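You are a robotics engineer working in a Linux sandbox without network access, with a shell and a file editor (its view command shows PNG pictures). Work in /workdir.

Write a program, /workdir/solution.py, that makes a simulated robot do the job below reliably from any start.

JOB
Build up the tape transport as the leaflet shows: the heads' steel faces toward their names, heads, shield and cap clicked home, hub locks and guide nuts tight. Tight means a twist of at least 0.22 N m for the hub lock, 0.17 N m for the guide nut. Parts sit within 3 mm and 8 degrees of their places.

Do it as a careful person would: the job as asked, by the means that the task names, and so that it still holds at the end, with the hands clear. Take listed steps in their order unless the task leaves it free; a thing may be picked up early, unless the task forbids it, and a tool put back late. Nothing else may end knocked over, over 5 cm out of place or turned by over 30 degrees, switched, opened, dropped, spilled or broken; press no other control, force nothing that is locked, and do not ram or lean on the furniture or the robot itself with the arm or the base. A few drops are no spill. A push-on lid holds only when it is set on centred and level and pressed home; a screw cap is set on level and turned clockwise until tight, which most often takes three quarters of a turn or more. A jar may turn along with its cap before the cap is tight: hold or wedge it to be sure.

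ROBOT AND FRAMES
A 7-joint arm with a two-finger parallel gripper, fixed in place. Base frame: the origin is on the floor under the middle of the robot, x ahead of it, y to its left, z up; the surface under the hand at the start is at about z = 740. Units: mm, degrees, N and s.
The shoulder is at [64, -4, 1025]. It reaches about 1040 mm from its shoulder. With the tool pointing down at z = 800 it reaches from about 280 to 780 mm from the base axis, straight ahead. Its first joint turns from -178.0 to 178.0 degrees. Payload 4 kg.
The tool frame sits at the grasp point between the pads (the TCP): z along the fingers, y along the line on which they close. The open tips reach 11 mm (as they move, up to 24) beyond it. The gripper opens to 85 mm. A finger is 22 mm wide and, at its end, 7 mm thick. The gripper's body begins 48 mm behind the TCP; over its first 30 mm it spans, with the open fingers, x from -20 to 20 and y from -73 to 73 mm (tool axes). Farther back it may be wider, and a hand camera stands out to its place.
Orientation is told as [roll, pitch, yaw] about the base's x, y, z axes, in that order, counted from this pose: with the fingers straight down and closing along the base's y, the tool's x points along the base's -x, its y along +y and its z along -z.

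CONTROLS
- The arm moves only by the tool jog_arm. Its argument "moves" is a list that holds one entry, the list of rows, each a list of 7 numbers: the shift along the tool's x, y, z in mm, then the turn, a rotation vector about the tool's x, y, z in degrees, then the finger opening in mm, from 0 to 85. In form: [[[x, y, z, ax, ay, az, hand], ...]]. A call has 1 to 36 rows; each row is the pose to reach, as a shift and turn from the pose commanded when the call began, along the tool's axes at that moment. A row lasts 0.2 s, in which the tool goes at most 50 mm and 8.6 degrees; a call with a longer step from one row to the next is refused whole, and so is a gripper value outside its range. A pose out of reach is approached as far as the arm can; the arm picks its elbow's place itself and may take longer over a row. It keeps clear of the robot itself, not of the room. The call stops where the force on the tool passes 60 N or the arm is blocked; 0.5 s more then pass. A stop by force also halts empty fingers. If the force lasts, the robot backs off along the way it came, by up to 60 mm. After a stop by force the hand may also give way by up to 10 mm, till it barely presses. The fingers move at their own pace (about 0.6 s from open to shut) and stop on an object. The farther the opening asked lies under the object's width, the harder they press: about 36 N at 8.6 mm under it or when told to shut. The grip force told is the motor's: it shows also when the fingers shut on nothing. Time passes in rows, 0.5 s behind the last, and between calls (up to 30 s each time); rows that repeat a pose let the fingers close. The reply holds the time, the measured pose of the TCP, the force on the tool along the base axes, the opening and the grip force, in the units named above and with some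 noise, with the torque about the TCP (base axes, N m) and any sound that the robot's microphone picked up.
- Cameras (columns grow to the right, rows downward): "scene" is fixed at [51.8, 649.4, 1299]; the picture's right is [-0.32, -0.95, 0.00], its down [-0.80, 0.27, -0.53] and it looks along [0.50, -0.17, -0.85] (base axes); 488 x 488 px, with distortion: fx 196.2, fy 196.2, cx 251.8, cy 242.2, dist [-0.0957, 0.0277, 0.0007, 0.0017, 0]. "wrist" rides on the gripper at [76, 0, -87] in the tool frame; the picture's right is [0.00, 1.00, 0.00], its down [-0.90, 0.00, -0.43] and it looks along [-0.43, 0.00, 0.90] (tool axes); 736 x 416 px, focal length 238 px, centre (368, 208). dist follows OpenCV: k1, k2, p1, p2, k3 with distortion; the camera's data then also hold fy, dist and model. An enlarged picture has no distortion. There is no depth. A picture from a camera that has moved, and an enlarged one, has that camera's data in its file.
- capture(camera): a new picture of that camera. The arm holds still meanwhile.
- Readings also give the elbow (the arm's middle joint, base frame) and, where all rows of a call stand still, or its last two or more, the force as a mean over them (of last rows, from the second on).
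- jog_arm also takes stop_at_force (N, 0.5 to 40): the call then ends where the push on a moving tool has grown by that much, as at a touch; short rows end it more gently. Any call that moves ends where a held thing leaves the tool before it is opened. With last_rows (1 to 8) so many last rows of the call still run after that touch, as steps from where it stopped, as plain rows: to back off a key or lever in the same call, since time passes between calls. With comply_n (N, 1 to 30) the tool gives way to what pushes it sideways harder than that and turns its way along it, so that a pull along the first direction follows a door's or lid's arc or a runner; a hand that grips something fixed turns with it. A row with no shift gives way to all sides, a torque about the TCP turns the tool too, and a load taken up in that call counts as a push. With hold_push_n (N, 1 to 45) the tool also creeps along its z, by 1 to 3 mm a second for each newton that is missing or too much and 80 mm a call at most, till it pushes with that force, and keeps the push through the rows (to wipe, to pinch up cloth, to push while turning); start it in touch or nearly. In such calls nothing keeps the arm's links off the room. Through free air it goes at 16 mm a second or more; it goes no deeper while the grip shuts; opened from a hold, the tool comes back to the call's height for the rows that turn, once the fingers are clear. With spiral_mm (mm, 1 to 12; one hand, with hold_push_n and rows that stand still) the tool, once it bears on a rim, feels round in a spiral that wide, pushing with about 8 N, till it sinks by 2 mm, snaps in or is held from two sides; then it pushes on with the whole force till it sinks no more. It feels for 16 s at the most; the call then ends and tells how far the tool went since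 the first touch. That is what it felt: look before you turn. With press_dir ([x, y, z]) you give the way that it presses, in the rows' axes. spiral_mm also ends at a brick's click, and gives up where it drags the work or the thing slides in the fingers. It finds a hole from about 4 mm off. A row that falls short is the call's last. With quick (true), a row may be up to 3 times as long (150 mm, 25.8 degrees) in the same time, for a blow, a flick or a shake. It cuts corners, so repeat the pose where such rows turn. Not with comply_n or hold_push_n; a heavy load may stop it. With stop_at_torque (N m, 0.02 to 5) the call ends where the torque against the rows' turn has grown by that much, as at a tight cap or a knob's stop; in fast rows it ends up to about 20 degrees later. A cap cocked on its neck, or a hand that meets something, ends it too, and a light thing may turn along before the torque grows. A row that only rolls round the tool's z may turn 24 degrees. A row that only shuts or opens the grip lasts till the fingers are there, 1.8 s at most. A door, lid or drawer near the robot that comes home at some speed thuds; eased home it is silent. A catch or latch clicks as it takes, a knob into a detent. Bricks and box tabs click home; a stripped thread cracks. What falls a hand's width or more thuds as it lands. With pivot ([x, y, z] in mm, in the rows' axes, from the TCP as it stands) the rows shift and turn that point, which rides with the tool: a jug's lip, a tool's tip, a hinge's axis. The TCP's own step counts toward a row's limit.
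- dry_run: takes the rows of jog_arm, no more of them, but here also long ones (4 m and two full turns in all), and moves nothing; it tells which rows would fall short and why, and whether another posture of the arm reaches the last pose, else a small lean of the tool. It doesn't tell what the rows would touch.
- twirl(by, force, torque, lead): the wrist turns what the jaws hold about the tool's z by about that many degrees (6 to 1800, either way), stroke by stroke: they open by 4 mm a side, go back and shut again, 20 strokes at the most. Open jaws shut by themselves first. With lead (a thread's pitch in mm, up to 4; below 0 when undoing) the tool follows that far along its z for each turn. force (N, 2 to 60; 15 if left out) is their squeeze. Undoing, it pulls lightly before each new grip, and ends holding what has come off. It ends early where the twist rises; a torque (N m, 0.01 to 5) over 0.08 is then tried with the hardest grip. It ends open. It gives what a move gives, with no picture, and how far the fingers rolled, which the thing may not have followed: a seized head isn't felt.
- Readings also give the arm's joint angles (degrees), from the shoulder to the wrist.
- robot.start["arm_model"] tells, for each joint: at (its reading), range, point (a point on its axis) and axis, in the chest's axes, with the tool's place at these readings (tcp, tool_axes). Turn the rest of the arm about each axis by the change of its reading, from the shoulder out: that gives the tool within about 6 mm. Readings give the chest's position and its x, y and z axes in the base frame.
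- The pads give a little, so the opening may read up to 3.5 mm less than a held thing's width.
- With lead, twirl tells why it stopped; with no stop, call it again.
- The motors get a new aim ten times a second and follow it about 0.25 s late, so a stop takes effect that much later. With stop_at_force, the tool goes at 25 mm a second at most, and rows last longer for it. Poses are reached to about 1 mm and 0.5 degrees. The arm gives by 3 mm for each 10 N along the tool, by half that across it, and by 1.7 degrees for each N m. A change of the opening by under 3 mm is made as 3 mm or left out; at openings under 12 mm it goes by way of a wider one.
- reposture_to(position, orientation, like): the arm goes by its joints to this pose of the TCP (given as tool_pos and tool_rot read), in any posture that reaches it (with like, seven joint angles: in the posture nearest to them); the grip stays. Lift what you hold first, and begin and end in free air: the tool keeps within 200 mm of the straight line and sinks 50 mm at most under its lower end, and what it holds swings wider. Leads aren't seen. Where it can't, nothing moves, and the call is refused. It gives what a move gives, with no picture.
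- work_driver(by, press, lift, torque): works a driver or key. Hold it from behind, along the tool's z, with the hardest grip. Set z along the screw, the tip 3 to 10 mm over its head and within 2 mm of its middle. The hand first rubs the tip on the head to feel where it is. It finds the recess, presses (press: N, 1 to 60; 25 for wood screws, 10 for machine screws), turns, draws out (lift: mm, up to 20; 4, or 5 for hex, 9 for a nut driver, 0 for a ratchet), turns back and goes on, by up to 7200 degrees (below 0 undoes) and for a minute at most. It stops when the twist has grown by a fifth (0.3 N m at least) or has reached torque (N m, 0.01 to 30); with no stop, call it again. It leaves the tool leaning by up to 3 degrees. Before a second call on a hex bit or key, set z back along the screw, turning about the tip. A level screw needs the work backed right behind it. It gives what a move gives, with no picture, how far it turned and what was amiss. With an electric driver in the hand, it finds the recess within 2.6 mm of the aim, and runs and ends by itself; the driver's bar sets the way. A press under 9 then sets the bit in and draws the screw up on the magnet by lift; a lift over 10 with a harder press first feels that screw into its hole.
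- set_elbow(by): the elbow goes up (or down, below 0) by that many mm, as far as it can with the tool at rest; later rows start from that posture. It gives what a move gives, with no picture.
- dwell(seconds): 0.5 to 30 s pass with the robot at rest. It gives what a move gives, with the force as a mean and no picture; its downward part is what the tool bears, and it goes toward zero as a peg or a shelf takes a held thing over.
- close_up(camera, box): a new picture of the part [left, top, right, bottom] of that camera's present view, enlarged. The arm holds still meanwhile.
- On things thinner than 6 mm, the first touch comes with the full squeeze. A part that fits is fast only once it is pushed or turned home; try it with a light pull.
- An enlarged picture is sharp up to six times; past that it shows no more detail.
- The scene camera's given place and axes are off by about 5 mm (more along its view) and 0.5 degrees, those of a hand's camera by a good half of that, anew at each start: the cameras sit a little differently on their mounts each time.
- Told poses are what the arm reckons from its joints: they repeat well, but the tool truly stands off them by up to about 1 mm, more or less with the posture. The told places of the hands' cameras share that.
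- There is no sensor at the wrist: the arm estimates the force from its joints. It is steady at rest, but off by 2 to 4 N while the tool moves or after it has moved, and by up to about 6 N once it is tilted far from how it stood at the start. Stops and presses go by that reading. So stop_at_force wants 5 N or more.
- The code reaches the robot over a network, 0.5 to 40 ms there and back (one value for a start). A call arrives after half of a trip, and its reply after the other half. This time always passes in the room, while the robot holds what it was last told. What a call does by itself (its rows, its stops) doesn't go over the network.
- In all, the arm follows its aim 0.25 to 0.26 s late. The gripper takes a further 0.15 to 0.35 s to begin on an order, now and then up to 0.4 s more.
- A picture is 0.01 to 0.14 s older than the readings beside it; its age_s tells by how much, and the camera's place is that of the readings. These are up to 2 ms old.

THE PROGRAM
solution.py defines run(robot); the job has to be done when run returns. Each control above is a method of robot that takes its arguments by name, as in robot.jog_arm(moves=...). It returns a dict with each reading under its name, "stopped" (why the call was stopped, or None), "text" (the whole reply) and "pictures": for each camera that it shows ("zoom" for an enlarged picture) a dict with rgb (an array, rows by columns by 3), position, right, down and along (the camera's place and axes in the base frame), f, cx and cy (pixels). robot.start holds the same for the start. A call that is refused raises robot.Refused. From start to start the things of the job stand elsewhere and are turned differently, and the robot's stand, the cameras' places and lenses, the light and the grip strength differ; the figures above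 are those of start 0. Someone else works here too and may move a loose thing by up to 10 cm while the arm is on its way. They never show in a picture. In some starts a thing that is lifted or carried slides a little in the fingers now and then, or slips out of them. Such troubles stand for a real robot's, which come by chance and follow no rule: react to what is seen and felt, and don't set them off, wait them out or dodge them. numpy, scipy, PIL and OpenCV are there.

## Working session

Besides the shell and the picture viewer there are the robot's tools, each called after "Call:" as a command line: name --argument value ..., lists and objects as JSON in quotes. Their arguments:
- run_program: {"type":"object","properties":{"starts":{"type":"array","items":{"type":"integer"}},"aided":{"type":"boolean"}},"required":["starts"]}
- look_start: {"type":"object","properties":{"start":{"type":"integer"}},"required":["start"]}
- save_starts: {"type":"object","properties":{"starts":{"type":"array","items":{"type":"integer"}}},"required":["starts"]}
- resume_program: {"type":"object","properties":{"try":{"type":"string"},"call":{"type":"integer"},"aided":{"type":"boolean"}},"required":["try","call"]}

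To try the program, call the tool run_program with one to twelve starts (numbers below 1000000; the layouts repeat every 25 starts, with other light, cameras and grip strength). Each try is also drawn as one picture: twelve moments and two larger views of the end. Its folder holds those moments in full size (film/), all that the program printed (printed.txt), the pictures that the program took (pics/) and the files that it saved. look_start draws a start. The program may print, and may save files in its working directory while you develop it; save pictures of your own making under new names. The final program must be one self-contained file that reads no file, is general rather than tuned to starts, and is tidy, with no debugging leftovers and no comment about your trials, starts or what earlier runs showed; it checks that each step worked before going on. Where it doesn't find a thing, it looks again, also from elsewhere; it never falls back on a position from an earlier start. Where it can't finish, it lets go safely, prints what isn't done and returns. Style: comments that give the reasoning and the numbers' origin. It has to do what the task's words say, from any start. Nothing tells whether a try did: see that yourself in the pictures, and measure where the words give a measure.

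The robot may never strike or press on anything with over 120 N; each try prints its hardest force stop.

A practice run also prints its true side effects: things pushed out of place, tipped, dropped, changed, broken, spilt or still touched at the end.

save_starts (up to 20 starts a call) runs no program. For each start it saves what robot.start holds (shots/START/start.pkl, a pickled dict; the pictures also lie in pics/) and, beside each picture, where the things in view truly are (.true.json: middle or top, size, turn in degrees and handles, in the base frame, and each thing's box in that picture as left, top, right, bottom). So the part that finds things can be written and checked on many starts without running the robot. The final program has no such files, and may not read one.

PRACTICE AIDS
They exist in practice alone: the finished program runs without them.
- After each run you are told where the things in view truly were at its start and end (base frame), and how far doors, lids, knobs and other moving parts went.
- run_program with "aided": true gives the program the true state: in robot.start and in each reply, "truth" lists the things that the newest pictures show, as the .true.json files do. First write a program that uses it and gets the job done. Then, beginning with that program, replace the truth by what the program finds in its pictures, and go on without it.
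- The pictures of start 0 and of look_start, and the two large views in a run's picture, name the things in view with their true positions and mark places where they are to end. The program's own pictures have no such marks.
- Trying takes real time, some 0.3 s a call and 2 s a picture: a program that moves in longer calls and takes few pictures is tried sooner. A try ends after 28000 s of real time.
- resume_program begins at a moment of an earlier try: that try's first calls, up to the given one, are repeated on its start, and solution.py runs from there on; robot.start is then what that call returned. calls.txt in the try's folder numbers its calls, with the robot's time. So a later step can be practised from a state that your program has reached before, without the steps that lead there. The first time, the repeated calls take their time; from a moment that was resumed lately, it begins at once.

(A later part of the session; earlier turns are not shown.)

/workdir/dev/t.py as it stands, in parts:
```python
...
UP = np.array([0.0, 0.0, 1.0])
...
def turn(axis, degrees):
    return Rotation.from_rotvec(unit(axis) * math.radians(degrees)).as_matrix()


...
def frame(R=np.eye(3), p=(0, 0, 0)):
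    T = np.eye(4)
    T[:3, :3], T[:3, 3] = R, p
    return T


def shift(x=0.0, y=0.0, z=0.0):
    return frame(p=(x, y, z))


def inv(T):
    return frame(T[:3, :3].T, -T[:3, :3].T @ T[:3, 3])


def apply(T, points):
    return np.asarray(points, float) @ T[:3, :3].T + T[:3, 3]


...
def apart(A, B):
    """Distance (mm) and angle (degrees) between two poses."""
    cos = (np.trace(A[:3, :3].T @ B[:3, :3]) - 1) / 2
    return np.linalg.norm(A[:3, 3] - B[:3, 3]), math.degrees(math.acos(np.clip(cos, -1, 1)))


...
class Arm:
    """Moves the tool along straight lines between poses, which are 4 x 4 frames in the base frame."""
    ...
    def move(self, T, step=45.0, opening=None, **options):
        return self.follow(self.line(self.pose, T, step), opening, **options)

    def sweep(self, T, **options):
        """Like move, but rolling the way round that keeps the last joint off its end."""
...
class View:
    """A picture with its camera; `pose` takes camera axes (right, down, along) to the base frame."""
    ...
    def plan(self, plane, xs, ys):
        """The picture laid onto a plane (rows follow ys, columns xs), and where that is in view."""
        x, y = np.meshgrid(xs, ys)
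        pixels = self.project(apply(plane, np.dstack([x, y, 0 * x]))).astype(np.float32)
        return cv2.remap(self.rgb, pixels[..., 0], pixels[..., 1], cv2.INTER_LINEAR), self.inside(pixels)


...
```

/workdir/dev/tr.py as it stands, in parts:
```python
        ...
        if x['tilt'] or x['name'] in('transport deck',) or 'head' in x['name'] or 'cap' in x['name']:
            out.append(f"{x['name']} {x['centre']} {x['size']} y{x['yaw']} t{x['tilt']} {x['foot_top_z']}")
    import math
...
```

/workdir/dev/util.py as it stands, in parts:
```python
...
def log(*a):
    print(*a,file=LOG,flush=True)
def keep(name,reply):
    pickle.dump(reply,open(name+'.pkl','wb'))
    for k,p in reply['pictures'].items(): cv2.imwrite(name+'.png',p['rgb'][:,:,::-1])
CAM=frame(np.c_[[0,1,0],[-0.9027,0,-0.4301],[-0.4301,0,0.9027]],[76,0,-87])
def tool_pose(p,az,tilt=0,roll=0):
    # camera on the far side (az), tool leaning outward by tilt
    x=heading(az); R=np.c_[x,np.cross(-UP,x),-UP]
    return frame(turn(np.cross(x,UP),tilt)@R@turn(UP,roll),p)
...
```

```bash
cd /workdir
cat > dev/mat0.py <<'E'
MAT = (876.0, 314.0)
def find_mat(view):
    cell = 8.0
    xs, ys = np.arange(-900, 900, cell), np.arange(0, 1100, cell)
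    x, y = np.meshgrid(np.abs(np.arange(-61, 62)) * cell, np.abs(np.arange(-26, 27)) * cell)
    inner = (x < MAT[0] / 2) & (y < MAT[1] / 2)
    wings, border = inner & (x > 190), ~inner & (x > 190)
    kernel = (wings / wings.sum() - border / border.sum()).astype(np.float32)
    best = None
    for az in np.arange(-90, 90, 1.5):
        plane = frame(turn(UP, az - 90), (0, 0, 748))
        image, seen = view.plan(plane, xs, ys)
        c = np.log(image.astype(np.float32) + 20)
        tint = np.minimum(c[..., 1] - c[..., 0], c[..., 1] - c[..., 2])
        usual = np.median(tint[seen & (image.max(2) > 60)]) if seen.any() else 0
        score = cv2.filter2D(np.clip(tint - usual, 0, 0.15) * seen / 0.15, -1, kernel, borderType=cv2.BORDER_CONSTANT)
        row, col = np.unravel_index(np.argmax(score), score.shape)
        if best is None or score[row, col] > best[0]:
            best = score[row, col], plane @ shift(xs[col], ys[row])
    return best[1], best[0]
E
cat dev/p0_head.py dev/p1_arm.py dev/p2_cam.py dev/mat0.py > dev/t.py; cat >> dev/t.py <<'E'
import pickle,json,warnings
warnings.simplefilter('ignore')
np.set_printoptions(precision=1,suppress=True,linewidth=200)
allp=[]
for s in range(20):
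    d=pickle.load(open(f'shots/{s}/start.pkl','rb'))
    M,w=find_mat(View(d['pictures']['scene']))
    M2,w2=find_mat(View(d['pictures']['wrist']))
    P=apply(inv(M),[x['centre'] for x in json.load(open(f'shots/{s}/pics/000_scene.true.json'))['things']])
    allp.append(P[1:])
    print(s,M[:2,3],round(math.degrees(math.atan2(M[1,1],M[0,1])),1),round(w,2),M2[:2,3],round(w2,2))
P=np.vstack(allp);print(P.min(0),P.max(0))
E
time python3 dev/t.py
cat dev/p0_head.py dev/p1_arm.py dev/p2_cam.py dev/mat0.py dev/util.py > solution.py; cat >> solution.py <<'E'
def run(robot):
    arm=Arm(robot)
    M,_=find_mat(View(robot.start['pictures']['scene']))
    pickle.dump(M,open('mat.pkl','wb'))
    az=math.degrees(math.atan2(M[1,1],M[0,1]))
    arm.move(frame(arm.pose[:3,:3],[*arm.pose[:2,3],1070]))
    k=0
    for x,y in ((-370,-60),(-370,150),(0,150),(0,-60),(390,-60),(390,150)):
        c=apply(M,[x*0.9,-50 if y<0 else 60,420])
        T=tool_pose([0,0,0],az,8 if y<0 else 21)
        T[:3,3]=c-T[:3,:3]@CAM[:3,3]
        r=arm.sweep(T)
        log(k,apart(T,arm.pose),r['joint angles'])
        u=368-(x*0.1)*238/420
        keep(f's{k}',robot.close_up(camera='wrist',box=[int(u-184),36,int(u+184),244])); k+=1
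        if x==0 and y>0: keep('wide',robot.capture(camera='wrist'))
E
```

```text
0 [377.7 380.5] 46.5 0.62 [397.1 360.3] 0.3
1 [488.  20.] 0.0 0.54 [480.  36.] 0.51
2 [415.8 342.2] 45.0 0.63 [426.4 348.1] 0.36
3 [422.3 404.3] 46.5 0.67 [443.8 415.7] 0.35
4 [506.3 342.2] 45.0 0.55 [495.  330.9] 0.47
5 [449.7 308.3] 45.0 0.62 [462.1 315.9] 0.51
6 [489.3 268.7] 45.0 0.67 [495. 263.] 0.5
7 [427.8 410.1] 46.5 0.69 [416.5 409.9] 0.46
8 [500.6 257.4] 45.0 0.63 [500.6 257.4] 0.43
9 [387.5 437.4] 46.5 0.67 [398.8 438.4] 0.46
10 [381.8 364.9] 45.0 0.62 [381.8 364.9] 0.49
11 [398.8 370.5] 45.0 0.7 [490.3 361.3] 0.39
12 [480. 124.] 0.0 0.67 [484.6 136.7] 0.55
13 [483.7 342.2] 45.0 0.55 [498.3 335. ] 0.37
14 [ 370.5 -398.8] -45.0 0.44 [ 370.5 -376.2] 0.25
15 [421.4 404.5] 45.0 0.6 [427.1 410.1] 0.41
16 [421.4 336.6] 45.0 0.65 [427.1 330.9] 0.38
17 [427.1 330.9] 45.0 0.54 [427.1 330.9] 0.45
18 [387.5 370.5] 45.0 0.7 [381.8 376.2] 0.51
19 [455.4 370.5] 45.0 0.59 [465.2 369.8] 0.35
[-475.6 -184.2   -4. ] [509.5 235.   15. ]
real	0m28.364s
user	0m24.777s
sys	0m3.702s
```

Call:
run_program --starts '[0,1,2,4,5,6,7,8,10,11,12,14]' --aided true

```text
start 0: the program ran to its end; ended at 16 s after 14 calls; force stops 0; side effects: none; picture: runs/010_start0/film.png
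truly, at the start (base frame, mm): transport deck middle [389.0, 375.0, 794.0], turned -45.0 degrees; reel table middle [276.0, 622.0, 758.0], turned -45.0 degrees; hub adaptor middle [186.0, 725.0, 763.0], turned 64.0 degrees; guide flange middle [214.0, 521.0, 752.0], turned -33.0 degrees; guide flange middle [178.0, 595.0, 752.0], turned -45.0 degrees; guide sleeve middle [143.0, 517.0, 756.0], turned 53.0 degrees; reel table middle [636.0, 262.0, 758.0], turned -45.0 degrees; hub adaptor middle [719.0, 179.0, 763.0], turned -45.0 degrees; guide flange middle [744.0, 322.0, 744.0], turned 88.0 degrees; guide flange middle [576.0, 130.0, 752.0], turned 172.0 degrees; guide sleeve middle [771.0, 274.0, 748.0], turned -89.0 degrees; pinch roller middle [636.0, 97.0, 756.0], turned -109.0 degrees; hub lock middle [141.0, 637.0, 756.0], turned -75.0 degrees; guide nut middle [18.0, 602.0, 754.0], turned -110.0 degrees; hub lock middle [713.0, 78.0, 756.0], turned -19.0 degrees; guide nut middle [787.0, 143.0, 752.0], turned -101.0 degrees
truly, at the end (base frame, mm): transport deck middle [389.0, 375.0, 794.0], turned -45.0 degrees; reel table middle [276.0, 622.0, 758.0], turned -45.0 degrees; hub adaptor middle [186.0, 725.0, 763.0], turned 64.0 degrees; guide flange middle [214.0, 521.0, 752.0], turned -33.0 degrees; guide flange middle [178.0, 595.0, 752.0], turned -45.0 degrees; guide sleeve middle [143.0, 517.0, 756.0], turned 53.0 degrees; reel table middle [636.0, 262.0, 758.0], turned -45.0 degrees; hub adaptor middle [719.0, 179.0, 763.0], turned -45.0 degrees; guide flange middle [744.0, 322.0, 744.0], turned 88.0 degrees; guide flange middle [576.0, 130.0, 752.0], turned 172.0 degrees; guide sleeve middle [771.0, 274.0, 748.0], turned -89.0 degrees; pinch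 roller middle [636.0, 97.0, 756.0], turned -109.0 degrees; hub lock middle [141.0, 637.0, 756.0], turned -75.0 degrees; guide nut middle [18.0, 602.0, 754.0], turned -110.0 degrees; hub lock middle [713.0, 78.0, 756.0], turned -19.0 degrees; guide nut middle [787.0, 143.0, 752.0], turned -101.0 degrees

start 1: the program ran to its end; ended at 17 s after 14 calls; force stops 0; side effects: none; picture: runs/010_start1/film.png
truly, at the start (base frame, mm): transport deck middle [490.0, 40.0, 794.0], turned -90.0 degrees; reel table middle [585.0, 295.0, 758.0], turned -90.0 degrees; hub adaptor middle [555.0, 491.0, 761.0], turned -99.0 degrees; guide flange middle [497.0, 275.0, 752.0], turned -90.0 degrees; guide flange middle [459.0, 370.0, 752.0], turned 44.0 degrees; guide sleeve middle [439.0, 310.0, 756.0], turned -90.0 degrees; reel table middle [585.0, -215.0, 758.0], turned -90.0 degrees; hub adaptor middle [585.0, -332.0, 763.0], turned -90.0 degrees; guide flange middle [450.0, -182.0, 752.0], turned 138.0 degrees; guide flange middle [423.0, -451.0, 744.0], turned -46.0 degrees; guide sleeve middle [573.0, -421.0, 750.0], turned -175.0 degrees; pinch roller middle [439.0, -240.0, 756.0], turned -20.0 degrees; hub lock middle [346.0, 479.0, 756.0], turned 153.0 degrees; guide nut middle [458.0, 479.0, 754.0], turned -93.0 degrees; hub lock middle [506.0, -246.0, 756.0], turned 88.0 degrees; guide nut middle [657.0, -329.0, 750.0], turned -76.0 degrees
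truly, at the end (base frame, mm): transport deck middle [490.0, 40.0, 794.0], turned -90.0 degrees; reel table middle [585.0, 295.0, 758.0], turned -90.0 degrees; hub adaptor middle [555.0, 491.0, 761.0], turned -99.0 degrees; guide flange middle [497.0, 275.0, 752.0], turned -90.0 degrees; guide flange middle [459.0, 370.0, 752.0], turned 44.0 degrees; guide sleeve middle [439.0, 310.0, 756.0], turned -90.0 degrees; reel table middle [585.0, -215.0, 758.0], turned -90.0 degrees; hub adaptor middle [585.0, -332.0, 763.0], turned -90.0 degrees; guide flange middle [450.0, -182.0, 752.0], turned 138.0 degrees; guide flange middle [423.0, -451.0, 744.0], turned -46.0 degrees; guide sleeve middle [573.0, -421.0, 750.0], turned -175.0 degrees; pinch roller middle [439.0, -240.0, 756.0], turned -20.0 degrees; hub lock middle [346.0, 479.0, 756.0], turned 153.0 degrees; guide nut middle [458.0, 479.0, 754.0], turned -93.0 degrees; hub lock middle [506.0, -246.0, 756.0], turned 88.0 degrees; guide nut middle [657.0, -329.0, 750.0], turned -76.0 degrees

start 2: the program ran to its end; ended at 15 s after 14 calls; force stops 0; side effects: none; picture: runs/010_start2/film.png
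truly, at the start (base frame, mm): transport deck middle [436.0, 342.0, 791.0], turned 45.0 degrees; reel table middle [311.0, 587.0, 758.0], turned -45.0 degrees; hub adaptor middle [248.0, 670.0, 763.0], turned -33.0 degrees; guide flange middle [264.0, 480.0, 752.0], turned -127.0 degrees; guide flange middle [129.0, 580.0, 752.0], turned 144.0 degrees; guide sleeve middle [209.0, 588.0, 756.0], turned 171.0 degrees; reel table middle [670.0, 307.0, 758.0], turned 36.0 degrees; hub adaptor middle [754.0, 144.0, 763.0], turned -45.0 degrees; guide flange middle [589.0, 223.0, 752.0], turned 126.0 degrees; guide flange middle [880.0, 136.0, 744.0], turned 154.0 degrees; guide sleeve middle [840.0, 205.0, 748.0], turned -118.0 degrees; pinch roller middle [648.0, 37.0, 756.0], turned 144.0 degrees; hub lock middle [40.0, 550.0, 756.0], turned -28.0 degrees; guide nut middle [173.0, 622.0, 754.0], turned -158.0 degrees; hub lock middle [787.0, 25.0, 748.0], turned -57.0 degrees; guide nut middle [776.0, 219.0, 751.0], turned 47.0 degrees
truly, at the end (base frame, mm): transport deck middle [436.0, 342.0, 791.0], turned 45.0 degrees; reel table middle [311.0, 587.0, 758.0], turned -45.0 degrees; hub adaptor middle [248.0, 670.0, 763.0], turned -33.0 degrees; guide flange middle [264.0, 480.0, 752.0], turned -127.0 degrees; guide flange middle [129.0, 580.0, 752.0], turned 144.0 degrees; guide sleeve middle [209.0, 588.0, 756.0], turned 171.0 degrees; reel table middle [670.0, 307.0, 758.0], turned 36.0 degrees; hub adaptor middle [754.0, 144.0, 763.0], turned -45.0 degrees; guide flange middle [589.0, 223.0, 752.0], turned 126.0 degrees; guide flange middle [880.0, 136.0, 744.0], turned 154.0 degrees; guide sleeve middle [840.0, 205.0, 748.0], turned -118.0 degrees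; pinch roller middle [648.0, 37.0, 756.0], turned 144.0 degrees; hub lock middle [40.0, 550.0, 756.0], turned -28.0 degrees; guide nut middle [173.0, 622.0, 754.0], turned -158.0 degrees; hub lock middle [787.0, 25.0, 748.0], turned -57.0 degrees; guide nut middle [776.0, 219.0, 751.0], turned 47.0 degrees

start 4: the program ran to its end; ended at 15 s after 14 calls; force stops 0; side effects: none; picture: runs/010_start4/film.png
truly, at the start (base frame, mm): transport deck middle [495.0, 340.0, 794.0], turned -45.0 degrees; reel table middle [382.0, 587.0, 758.0], turned -45.0 degrees; hub adaptor middle [274.0, 687.0, 763.0], turned 154.0 degrees; guide flange middle [318.0, 491.0, 752.0], turned 140.0 degrees; guide flange middle [252.0, 472.0, 752.0], turned -161.0 degrees; guide sleeve middle [184.0, 576.0, 756.0], turned 21.0 degrees; reel table middle [742.0, 226.0, 758.0], turned -45.0 degrees; hub adaptor middle [922.0, 160.0, 760.0], turned -9.0 degrees; guide flange middle [596.0, -8.0, 749.0], turned -128.0 degrees; guide flange middle [819.0, -14.0, 744.0], turned 146.0 degrees; guide sleeve middle [728.0, -2.0, 756.0], turned -30.0 degrees; pinch roller middle [817.0, 104.0, 756.0], turned -118.0 degrees; hub lock middle [157.0, 631.0, 755.0], turned 20.0 degrees; guide nut middle [284.0, 566.0, 754.0], turned -63.0 degrees; hub lock middle [673.0, 113.0, 756.0], turned 8.0 degrees; guide nut middle [768.0, 81.0, 754.0], turned -125.0 degrees
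truly, at the end (base frame, mm): transport deck middle [495.0, 340.0, 794.0], turned -45.0 degrees; reel table middle [382.0, 587.0, 758.0], turned -45.0 degrees; hub adaptor middle [274.0, 687.0, 763.0], turned 154.0 degrees; guide flange middle [318.0, 491.0, 752.0], turned 140.0 degrees; guide flange middle [252.0, 472.0, 752.0], turned -161.0 degrees; guide sleeve middle [184.0, 576.0, 756.0], turned 21.0 degrees; reel table middle [742.0, 226.0, 758.0], turned -45.0 degrees; hub adaptor middle [922.0, 160.0, 760.0], turned -9.0 degrees; guide flange middle [596.0, -8.0, 749.0], turned -128.0 degrees; guide flange middle [819.0, -14.0, 744.0], turned 146.0 degrees; guide sleeve middle [728.0, -2.0, 756.0], turned -30.0 degrees; pinch roller middle [817.0, 104.0, 756.0], turned -118.0 degrees; hub lock middle [157.0, 631.0, 755.0], turned 20.0 degrees; guide nut middle [284.0, 566.0, 754.0], turned -63.0 degrees; hub lock middle [673.0, 113.0, 756.0], turned 8.0 degrees; guide nut middle [768.0, 81.0, 754.0], turned -125.0 degrees

start 5: the program ran to its end; ended at 15 s after 14 calls; force stops 0; side effects: none; picture: runs/010_start5/film.png
truly, at the start (base frame, mm): transport deck middle [452.0, 344.0, 791.0], turned -128.0 degrees; reel table middle [346.0, 552.0, 758.0], turned -45.0 degrees; hub adaptor middle [266.0, 650.0, 763.0], turned -58.0 degrees; guide flange middle [304.0, 464.0, 752.0], turned 148.0 degrees; guide flange middle [216.0, 507.0, 752.0], turned -84.0 degrees; guide sleeve middle [207.0, 438.0, 756.0], turned 127.0 degrees; reel table middle [707.0, 191.0, 758.0], turned -45.0 degrees; hub adaptor middle [790.0, 108.0, 763.0], turned -45.0 degrees; guide flange middle [754.0, 294.0, 744.0], turned -138.0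 degrees; guide flange middle [723.0, 52.0, 752.0], turned 6.0 degrees; guide sleeve middle [901.0, 136.0, 748.0], turned -120.0 degrees; pinch roller middle [757.0, -77.0, 748.0], turned -37.0 degrees; hub lock middle [177.0, 614.0, 756.0], turned -107.0 degrees; guide nut middle [108.0, 581.0, 753.0], turned -64.0 degrees; hub lock middle [822.0, -37.0, 748.0], turned -84.0 degrees; guide nut middle [665.0, 29.0, 754.0], turned -45.0 degrees
truly, at the end (base frame, mm): transport deck middle [452.0, 344.0, 791.0], turned -128.0 degrees; reel table middle [346.0, 552.0, 758.0], turned -45.0 degrees; hub adaptor middle [266.0, 650.0, 763.0], turned -58.0 degrees; guide flange middle [304.0, 464.0, 752.0], turned 148.0 degrees; guide flange middle [216.0, 507.0, 752.0], turned -84.0 degrees; guide sleeve middle [207.0, 438.0, 756.0], turned 127.0 degrees; reel table middle [707.0, 191.0, 758.0], turned -45.0 degrees; hub adaptor middle [790.0, 108.0, 763.0], turned -45.0 degrees; guide flange middle [754.0, 294.0, 744.0], turned -138.0 degrees; guide flange middle [723.0, 52.0, 752.0], turned 6.0 degrees; guide sleeve middle [901.0, 136.0, 748.0], turned -120.0 degrees; pinch roller middle [757.0, -77.0, 748.0], turned -37.0 degrees; hub lock middle [177.0, 614.0, 756.0], turned -107.0 degrees; guide nut middle [108.0, 581.0, 753.0], turned -64.0 degrees; hub lock middle [822.0, -37.0, 748.0], turned -84.0 degrees; guide nut middle [665.0, 29.0, 754.0], turned -45.0 degrees

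start 6: the program ran to its end; ended at 15 s after 14 calls; force stops 0; side effects: none; picture: runs/010_start6/film.png
truly, at the start (base frame, mm): transport deck middle [495.0, 269.0, 794.0], turned -45.0 degrees; reel table middle [382.0, 516.0, 758.0], turned -45.0 degrees; hub adaptor middle [300.0, 630.0, 763.0], turned 83.0 degrees; guide flange middle [334.0, 440.0, 752.0], turned -45.0 degrees; guide flange middle [284.0, 489.0, 752.0], turned -45.0 degrees; guide sleeve middle [268.0, 424.0, 756.0], turned -45.0 degrees; reel table middle [742.0, 156.0, 758.0], turned -45.0 degrees; hub adaptor middle [889.0, 42.0, 763.0], turned -42.0 degrees; guide flange middle [520.0, -3.0, 749.0], turned -52.0 degrees; guide flange middle [864.0, 181.0, 744.0], turned -180.0 degrees; guide sleeve middle [824.0, -51.0, 750.0], turned 52.0 degrees; pinch roller middle [749.0, 22.0, 756.0], turned 37.0 degrees; hub lock middle [203.0, 545.0, 756.0], turned 132.0 degrees; guide nut middle [161.0, 567.0, 752.0], turned 49.0 degrees; hub lock middle [798.0, -133.0, 748.0], turned 20.0 degrees; guide nut middle [703.0, 65.0, 754.0], turned -142.0 degrees
truly, at the end (base frame, mm): transport deck middle [495.0, 269.0, 794.0], turned -45.0 degrees; reel table middle [382.0, 516.0, 758.0], turned -45.0 degrees; hub adaptor middle [300.0, 630.0, 763.0], turned 83.0 degrees; guide flange middle [334.0, 440.0, 752.0], turned -45.0 degrees; guide flange middle [284.0, 489.0, 752.0], turned -45.0 degrees; guide sleeve middle [268.0, 424.0, 756.0], turned -45.0 degrees; reel table middle [742.0, 156.0, 758.0], turned -45.0 degrees; hub adaptor middle [889.0, 42.0, 763.0], turned -42.0 degrees; guide flange middle [520.0, -3.0, 749.0], turned -52.0 degrees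; guide flange middle [864.0, 181.0, 744.0], turned -180.0 degrees; guide sleeve middle [824.0, -51.0, 750.0], turned 52.0 degrees; pinch roller middle [749.0, 22.0, 756.0], turned 37.0 degrees; hub lock middle [203.0, 545.0, 756.0], turned 132.0 degrees; guide nut middle [161.0, 567.0, 752.0], turned 49.0 degrees; hub lock middle [798.0, -133.0, 748.0], turned 20.0 degrees; guide nut middle [703.0, 65.0, 754.0], turned -142.0 degrees

start 7: the program ran to its end; ended at 15 s after 14 calls; force stops 0; side effects: none; picture: runs/010_start7/film.png
truly, at the start (base frame, mm): transport deck middle [424.0, 410.0, 794.0], turned -45.0 degrees; reel table middle [311.0, 658.0, 758.0], turned -45.0 degrees; hub adaptor middle [225.0, 770.0, 763.0], turned 6.0 degrees; guide flange middle [108.0, 764.0, 744.0], turned -126.0 degrees; guide flange middle [213.0, 631.0, 752.0], turned -45.0 degrees; guide sleeve middle [180.0, 559.0, 756.0], turned -87.0 degrees; reel table middle [672.0, 297.0, 758.0], turned -45.0 degrees; hub adaptor middle [839.0, 218.0, 762.0], turned -143.0 degrees; guide flange middle [757.0, 374.0, 744.0], turned 67.0 degrees; guide flange middle [743.0, 236.0, 752.0], turned -135.0 degrees; guide sleeve middle [784.0, 109.0, 748.0], turned -108.0 degrees; pinch roller middle [747.0, 33.0, 748.0], turned -80.0 degrees; hub lock middle [189.0, 677.0, 756.0], turned 138.0 degrees; guide nut middle [126.0, 658.0, 754.0], turned -20.0 degrees; hub lock middle [694.0, 168.0, 756.0], turned 104.0 degrees; guide nut middle [671.0, 57.0, 754.0], turned -156.0 degrees
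truly, at the end (base frame, mm): transport deck middle [424.0, 410.0, 794.0], turned -45.0 degrees; reel table middle [311.0, 658.0, 758.0], turned -45.0 degrees; hub adaptor middle [225.0, 770.0, 763.0], turned 6.0 degrees; guide flange middle [108.0, 764.0, 744.0], turned -126.0 degrees; guide flange middle [213.0, 631.0, 752.0], turned -45.0 degrees; guide sleeve middle [180.0, 559.0, 756.0], turned -87.0 degrees; reel table middle [672.0, 297.0, 758.0], turned -45.0 degrees; hub adaptor middle [839.0, 218.0, 762.0], turned -143.0 degrees; guide flange middle [757.0, 374.0, 744.0], turned 67.0 degrees; guide flange middle [743.0, 236.0, 752.0], turned -135.0 degrees; guide sleeve middle [784.0, 109.0, 748.0], turned -108.0 degrees; pinch roller middle [747.0, 33.0, 748.0], turned -80.0 degrees; hub lock middle [189.0, 677.0, 756.0], turned 138.0 degrees; guide nut middle [126.0, 658.0, 754.0], turned -20.0 degrees; hub lock middle [694.0, 168.0, 756.0], turned 104.0 degrees; guide nut middle [671.0, 57.0, 754.0], turned -156.0 degrees

start 8: the program ran to its end; ended at 17 s after 14 calls; force stops 0; side effects: none; picture: runs/010_start8/film.png
truly, at the start (base frame, mm): transport deck middle [495.0, 269.0, 794.0], turned -45.0 degrees; reel table middle [382.0, 516.0, 758.0], turned -45.0 degrees; hub adaptor middle [267.0, 652.0, 763.0], turned 124.0 degrees; guide flange middle [321.0, 400.0, 752.0], turned 97.0 degrees; guide flange middle [284.0, 489.0, 752.0], turned -45.0 degrees; guide sleeve middle [209.0, 594.0, 756.0], turned -22.0 degrees; reel table middle [742.0, 156.0, 758.0], turned -45.0 degrees; hub adaptor middle [819.0, -119.0, 755.0], turned -131.0 degrees; guide flange middle [740.0, -149.0, 744.0], turned -133.0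 degrees; guide flange middle [969.0, 44.0, 744.0], turned -154.0 degrees; guide sleeve middle [906.0, 65.0, 756.0], turned -153.0 degrees; pinch roller middle [649.0, 23.0, 756.0], turned -139.0 degrees; hub lock middle [230.0, 548.0, 756.0], turned -45.0 degrees; guide nut middle [220.0, 475.0, 754.0], turned -45.0 degrees; hub lock middle [815.0, 84.0, 756.0], turned -158.0 degrees; guide nut middle [862.0, -42.0, 746.0], turned 52.0 degrees
truly, at the end (base frame, mm): transport deck middle [495.0, 269.0, 794.0], turned -45.0 degrees; reel table middle [382.0, 516.0, 758.0], turned -45.0 degrees; hub adaptor middle [267.0, 652.0, 763.0], turned 124.0 degrees; guide flange middle [321.0, 400.0, 752.0], turned 97.0 degrees; guide flange middle [284.0, 489.0, 752.0], turned -45.0 degrees; guide sleeve middle [209.0, 594.0, 756.0], turned -22.0 degrees; reel table middle [742.0, 156.0, 758.0], turned -45.0 degrees; hub adaptor middle [819.0, -119.0, 755.0], turned -131.0 degrees; guide flange middle [740.0, -149.0, 744.0], turned -133.0 degrees; guide flange middle [969.0, 44.0, 744.0], turned -154.0 degrees; guide sleeve middle [906.0, 65.0, 756.0], turned -153.0 degrees; pinch roller middle [649.0, 23.0, 756.0], turned -139.0 degrees; hub lock middle [230.0, 548.0, 756.0], turned -45.0 degrees; guide nut middle [220.0, 475.0, 754.0], turned -45.0 degrees; hub lock middle [815.0, 84.0, 756.0], turned -158.0 degrees; guide nut middle [862.0, -42.0, 746.0], turned 52.0 degrees

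start 10: the program ran to its end; ended at 15 s after 14 calls; force stops 0; side effects: none; picture: runs/010_start10/film.png
truly, at the start (base frame, mm): transport deck middle [389.0, 375.0, 794.0], turned -45.0 degrees; reel table middle [276.0, 622.0, 758.0], turned -45.0 degrees; hub adaptor middle [193.0, 705.0, 763.0], turned -45.0 degrees; guide flange middle [183.0, 489.0, 752.0], turned 52.0 degrees; guide flange middle [218.0, 570.0, 752.0], turned -41.0 degrees; guide sleeve middle [25.0, 605.0, 756.0], turned -154.0 degrees; reel table middle [690.0, 315.0, 756.0], turned 54.0 degrees; hub adaptor middle [774.0, 215.0, 762.0], turned 14.0 degrees; guide flange middle [563.0, 180.0, 752.0], turned 155.0 degrees; guide flange middle [668.0, -20.0, 744.0], turned -144.0 degrees; guide sleeve middle [549.0, 114.0, 756.0], turned -24.0 degrees; pinch roller middle [821.0, 117.0, 748.0], turned 19.0 degrees; hub lock middle [93.0, 653.0, 756.0], turned -125.0 degrees; guide nut middle [141.0, 561.0, 754.0], turned 49.0 degrees; hub lock middle [629.0, 239.0, 756.0], turned 52.0 degrees; guide nut middle [625.0, 140.0, 754.0], turned -66.0 degrees
truly, at the end (base frame, mm): transport deck middle [389.0, 375.0, 794.0], turned -45.0 degrees; reel table middle [276.0, 622.0, 758.0], turned -45.0 degrees; hub adaptor middle [193.0, 705.0, 763.0], turned -45.0 degrees; guide flange middle [183.0, 489.0, 752.0], turned 52.0 degrees; guide flange middle [218.0, 570.0, 752.0], turned -41.0 degrees; guide sleeve middle [25.0, 605.0, 756.0], turned -154.0 degrees; reel table middle [690.0, 315.0, 756.0], turned 54.0 degrees; hub adaptor middle [774.0, 215.0, 762.0], turned 14.0 degrees; guide flange middle [563.0, 180.0, 752.0], turned 155.0 degrees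; guide flange middle [668.0, -20.0, 744.0], turned -144.0 degrees; guide sleeve middle [549.0, 114.0, 756.0], turned -24.0 degrees; pinch roller middle [821.0, 117.0, 748.0], turned 19.0 degrees; hub lock middle [93.0, 653.0, 756.0], turned -125.0 degrees; guide nut middle [141.0, 561.0, 754.0], turned 49.0 degrees; hub lock middle [629.0, 239.0, 756.0], turned 52.0 degrees; guide nut middle [625.0, 140.0, 754.0], turned -66.0 degrees

start 11: the program ran to its end; ended at 15 s after 14 calls; force stops 0; side effects: none; picture: runs/010_start11/film.png
truly, at the start (base frame, mm): transport deck middle [416.0, 344.0, 794.0], turned 44.0 degrees; reel table middle [310.0, 644.0, 758.0], turned -43.0 degrees; hub adaptor middle [193.0, 705.0, 763.0], turned -45.0 degrees; guide flange middle [221.0, 524.0, 752.0], turned 111.0 degrees; guide flange middle [161.0, 605.0, 752.0], turned 23.0 degrees; guide sleeve middle [23.0, 588.0, 756.0], turned 30.0 degrees; reel table middle [636.0, 262.0, 758.0], turned -45.0 degrees; hub adaptor middle [774.0, 113.0, 761.0], turned -139.0 degrees; guide flange middle [635.0, -55.0, 744.0], turned 123.0 degrees; guide flange middle [689.0, 179.0, 752.0], turned -9.0 degrees; guide sleeve middle [633.0, 120.0, 756.0], turned 10.0 degrees; pinch roller middle [590.0, 171.0, 756.0], turned 6.0 degrees; hub lock middle [121.0, 738.0, 754.0], turned -133.0 degrees; guide nut middle [103.0, 624.0, 754.0], turned -134.0 degrees; hub lock middle [730.0, 21.0, 748.0], turned 157.0 degrees; guide nut middle [674.0, -10.0, 746.0], turned -10.0 degrees
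truly, at the end (base frame, mm): transport deck middle [416.0, 344.0, 794.0], turned 44.0 degrees; reel table middle [310.0, 644.0, 758.0], turned -43.0 degrees; hub adaptor middle [193.0, 705.0, 763.0], turned -45.0 degrees; guide flange middle [221.0, 524.0, 752.0], turned 111.0 degrees; guide flange middle [161.0, 605.0, 752.0], turned 23.0 degrees; guide sleeve middle [23.0, 588.0, 756.0], turned 30.0 degrees; reel table middle [636.0, 262.0, 758.0], turned -45.0 degrees; hub adaptor middle [774.0, 113.0, 761.0], turned -139.0 degrees; guide flange middle [635.0, -55.0, 744.0], turned 123.0 degrees; guide flange middle [689.0, 179.0, 752.0], turned -9.0 degrees; guide sleeve middle [633.0, 120.0, 756.0], turned 10.0 degrees; pinch roller middle [590.0, 171.0, 756.0], turned 6.0 degrees; hub lock middle [121.0, 738.0, 754.0], turned -133.0 degrees; guide nut middle [103.0, 624.0, 754.0], turned -134.0 degrees; hub lock middle [730.0, 21.0, 748.0], turned 157.0 degrees; guide nut middle [674.0, -10.0, 746.0], turned -10.0 degrees

start 12: the program ran to its end; ended at 17 s after 14 calls; force stops 0; side effects: none; picture: runs/010_start12/film.png
truly, at the start (base frame, mm): transport deck middle [528.0, 83.0, 791.0], turned 178.0 degrees; reel table middle [585.0, 395.0, 758.0], turned -90.0 degrees; hub adaptor middle [590.0, 540.0, 763.0], turned -43.0 degrees; guide flange middle [464.0, 370.0, 752.0], turned 39.0 degrees; guide flange middle [365.0, 587.0, 750.0], turned -35.0 degrees; guide sleeve middle [458.0, 430.0, 756.0], turned 84.0 degrees; reel table middle [585.0, -115.0, 758.0], turned -90.0 degrees; hub adaptor middle [646.0, -302.0, 761.0], turned -129.0 degrees; guide flange middle [715.0, -87.0, 744.0], turned -149.0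 degrees; guide flange middle [506.0, -352.0, 744.0], turned -53.0 degrees; guide sleeve middle [592.0, -207.0, 756.0], turned -160.0 degrees; pinch roller middle [425.0, -347.0, 748.0], turned -146.0 degrees; hub lock middle [501.0, 488.0, 756.0], turned -140.0 degrees; guide nut middle [421.0, 469.0, 754.0], turned -162.0 degrees; hub lock middle [435.0, -193.0, 756.0], turned 17.0 degrees; guide nut middle [543.0, -200.0, 754.0], turned 98.0 degrees
truly, at the end (base frame, mm): transport deck middle [528.0, 83.0, 791.0], turned 178.0 degrees; reel table middle [585.0, 395.0, 758.0], turned -90.0 degrees; hub adaptor middle [590.0, 540.0, 763.0], turned -43.0 degrees; guide flange middle [464.0, 370.0, 752.0], turned 39.0 degrees; guide sleeve middle [458.0, 430.0, 756.0], turned 84.0 degrees; reel table middle [585.0, -115.0, 758.0], turned -90.0 degrees; hub adaptor middle [646.0, -302.0, 761.0], turned -129.0 degrees; guide flange middle [715.0, -87.0, 744.0], turned -149.0 degrees; guide flange middle [506.0, -352.0, 744.0], turned -53.0 degrees; guide sleeve middle [592.0, -207.0, 756.0], turned -160.0 degrees; pinch roller middle [425.0, -347.0, 748.0], turned -146.0 degrees; hub lock middle [501.0, 488.0, 756.0], turned -140.0 degrees; hub lock middle [435.0, -193.0, 756.0], turned 17.0 degrees; guide nut middle [543.0, -200.0, 754.0], turned 98.0 degrees; black erase head middle [457.0, 560.0, 758.0], turned -43.0 degrees; red record head middle [594.0, 303.0, 758.0], turned -78.0 degrees

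start 14: the program ran to its end; ended at 17 s after 14 calls; force stops 0; side effects: none; picture: runs/010_start14/film.png
truly, at the start (base frame, mm): transport deck middle [334.0, -349.0, 794.0], turned -135.0 degrees; reel table middle [622.0, -276.0, 758.0], turned -135.0 degrees; hub adaptor middle [747.0, -188.0, 763.0], turned 176.0 degrees; guide flange middle [546.0, -228.0, 752.0], turned -135.0 degrees; guide flange middle [638.0, -42.0, 752.0], turned -133.0 degrees; guide sleeve middle [602.0, -73.0, 756.0], turned 38.0 degrees; reel table middle [262.0, -636.0, 758.0], turned -135.0 degrees; hub adaptor middle [149.0, -861.0, 755.0], turned 142.0 degrees; guide flange middle [360.0, -650.0, 744.0], turned -36.0 degrees; guide flange middle [-18.0, -689.0, 744.0], turned -152.0 degrees; guide sleeve middle [131.0, -602.0, 756.0], turned 61.0 degrees; pinch roller middle [229.0, -799.0, 748.0], turned -135.0 degrees; hub lock middle [690.0, -71.0, 753.0], turned -75.0 degrees; guide nut middle [523.0, -171.0, 754.0], turned 85.0 degrees; hub lock middle [175.0, -711.0, 756.0], turned 163.0 degrees; guide nut middle [253.0, -744.0, 751.0], turned -167.0 degrees
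truly, at the end (base frame, mm): transport deck middle [334.0, -349.0, 794.0], turned -135.0 degrees; reel table middle [622.0, -276.0, 758.0], turned -135.0 degrees; hub adaptor middle [747.0, -188.0, 763.0], turned 176.0 degrees; guide flange middle [546.0, -228.0, 752.0], turned -135.0 degrees; guide flange middle [638.0, -42.0, 752.0], turned -133.0 degrees; reel table middle [262.0, -636.0, 758.0], turned -135.0 degrees; hub adaptor middle [149.0, -861.0, 755.0], turned 142.0 degrees; guide flange middle [360.0, -650.0, 744.0], turned -36.0 degrees; guide flange middle [-18.0, -689.0, 744.0], turned -152.0 degrees; guide sleeve middle [131.0, -602.0, 756.0], turned 61.0 degrees; pinch roller middle [229.0, -799.0, 748.0], turned -135.0 degrees; hub lock middle [690.0, -71.0, 753.0], turned -75.0 degrees; guide nut middle [523.0, -171.0, 754.0], turned 85.0 degrees; hub lock middle [175.0, -711.0, 756.0], turned 163.0 degrees; guide nut middle [253.0, -744.0, 751.0], turned -167.0 degrees; black erase head middle [595.0, 1.0, 758.0], turned -73.0 degrees
```

```bash
cd /workdir; cat dev/p0_head.py dev/p1_arm.py dev/p2_cam.py > dev/t.py; cat >> dev/t.py <<'E'
import pickle,glob,sys
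xs=np.arange(-620,640,1.25); ys=np.arange(330,-230,-1.25)
out=[];seen=set()
for d in sorted(glob.glob('runs/010_*'),key=lambda s:int(s.split('start')[1])):
    M=pickle.load(open(d+'/mat.pkl','rb'))
    acc=np.zeros((len(ys),len(xs),3),np.uint8); best=np.full(acc.shape[:2],1e9)
    for k in range(6):
        r=pickle.load(open(d+f'/s{k}.pkl','rb')); v=View(r['pictures']['zoom'])
        for t in r['truth']:
            if ('head' in t['name'] or 'cap' in t['name'] or 'leaf' in t['name'] or 'rack' in t['name']) and (d,t['name']) not in seen:
                seen.add((d,t['name'])); print(d[9:],t['name'],np.round(apply(inv(M),t['centre'])),t['size'],t['yaw'],t['tilt'],t['foot_top_z'])
        im,ok=v.plan(M@shift(z=5),xs,ys); c=apply(inv(M),v.pose[:3,3])
        dd=np.hypot(xs[None]-c[0],ys[:,None]-c[1]+0)+1e9*~ok
        m=dd<best; acc[m]=im[m]; best[m]=dd[m]
    acc=acc[:,:,::-1].copy(); cv2.putText(acc,d[14:],(5,30),0,1,(0,255,255),2); out.append(acc)
for j in range(2): cv2.imwrite(f'view/mos{j}.png',np.vstack([np.hstack(out[j*6+i*2:j*6+i*2+2]) for i in range(3)]))
E
python3 dev/t.py
```

```text
(no output)
```

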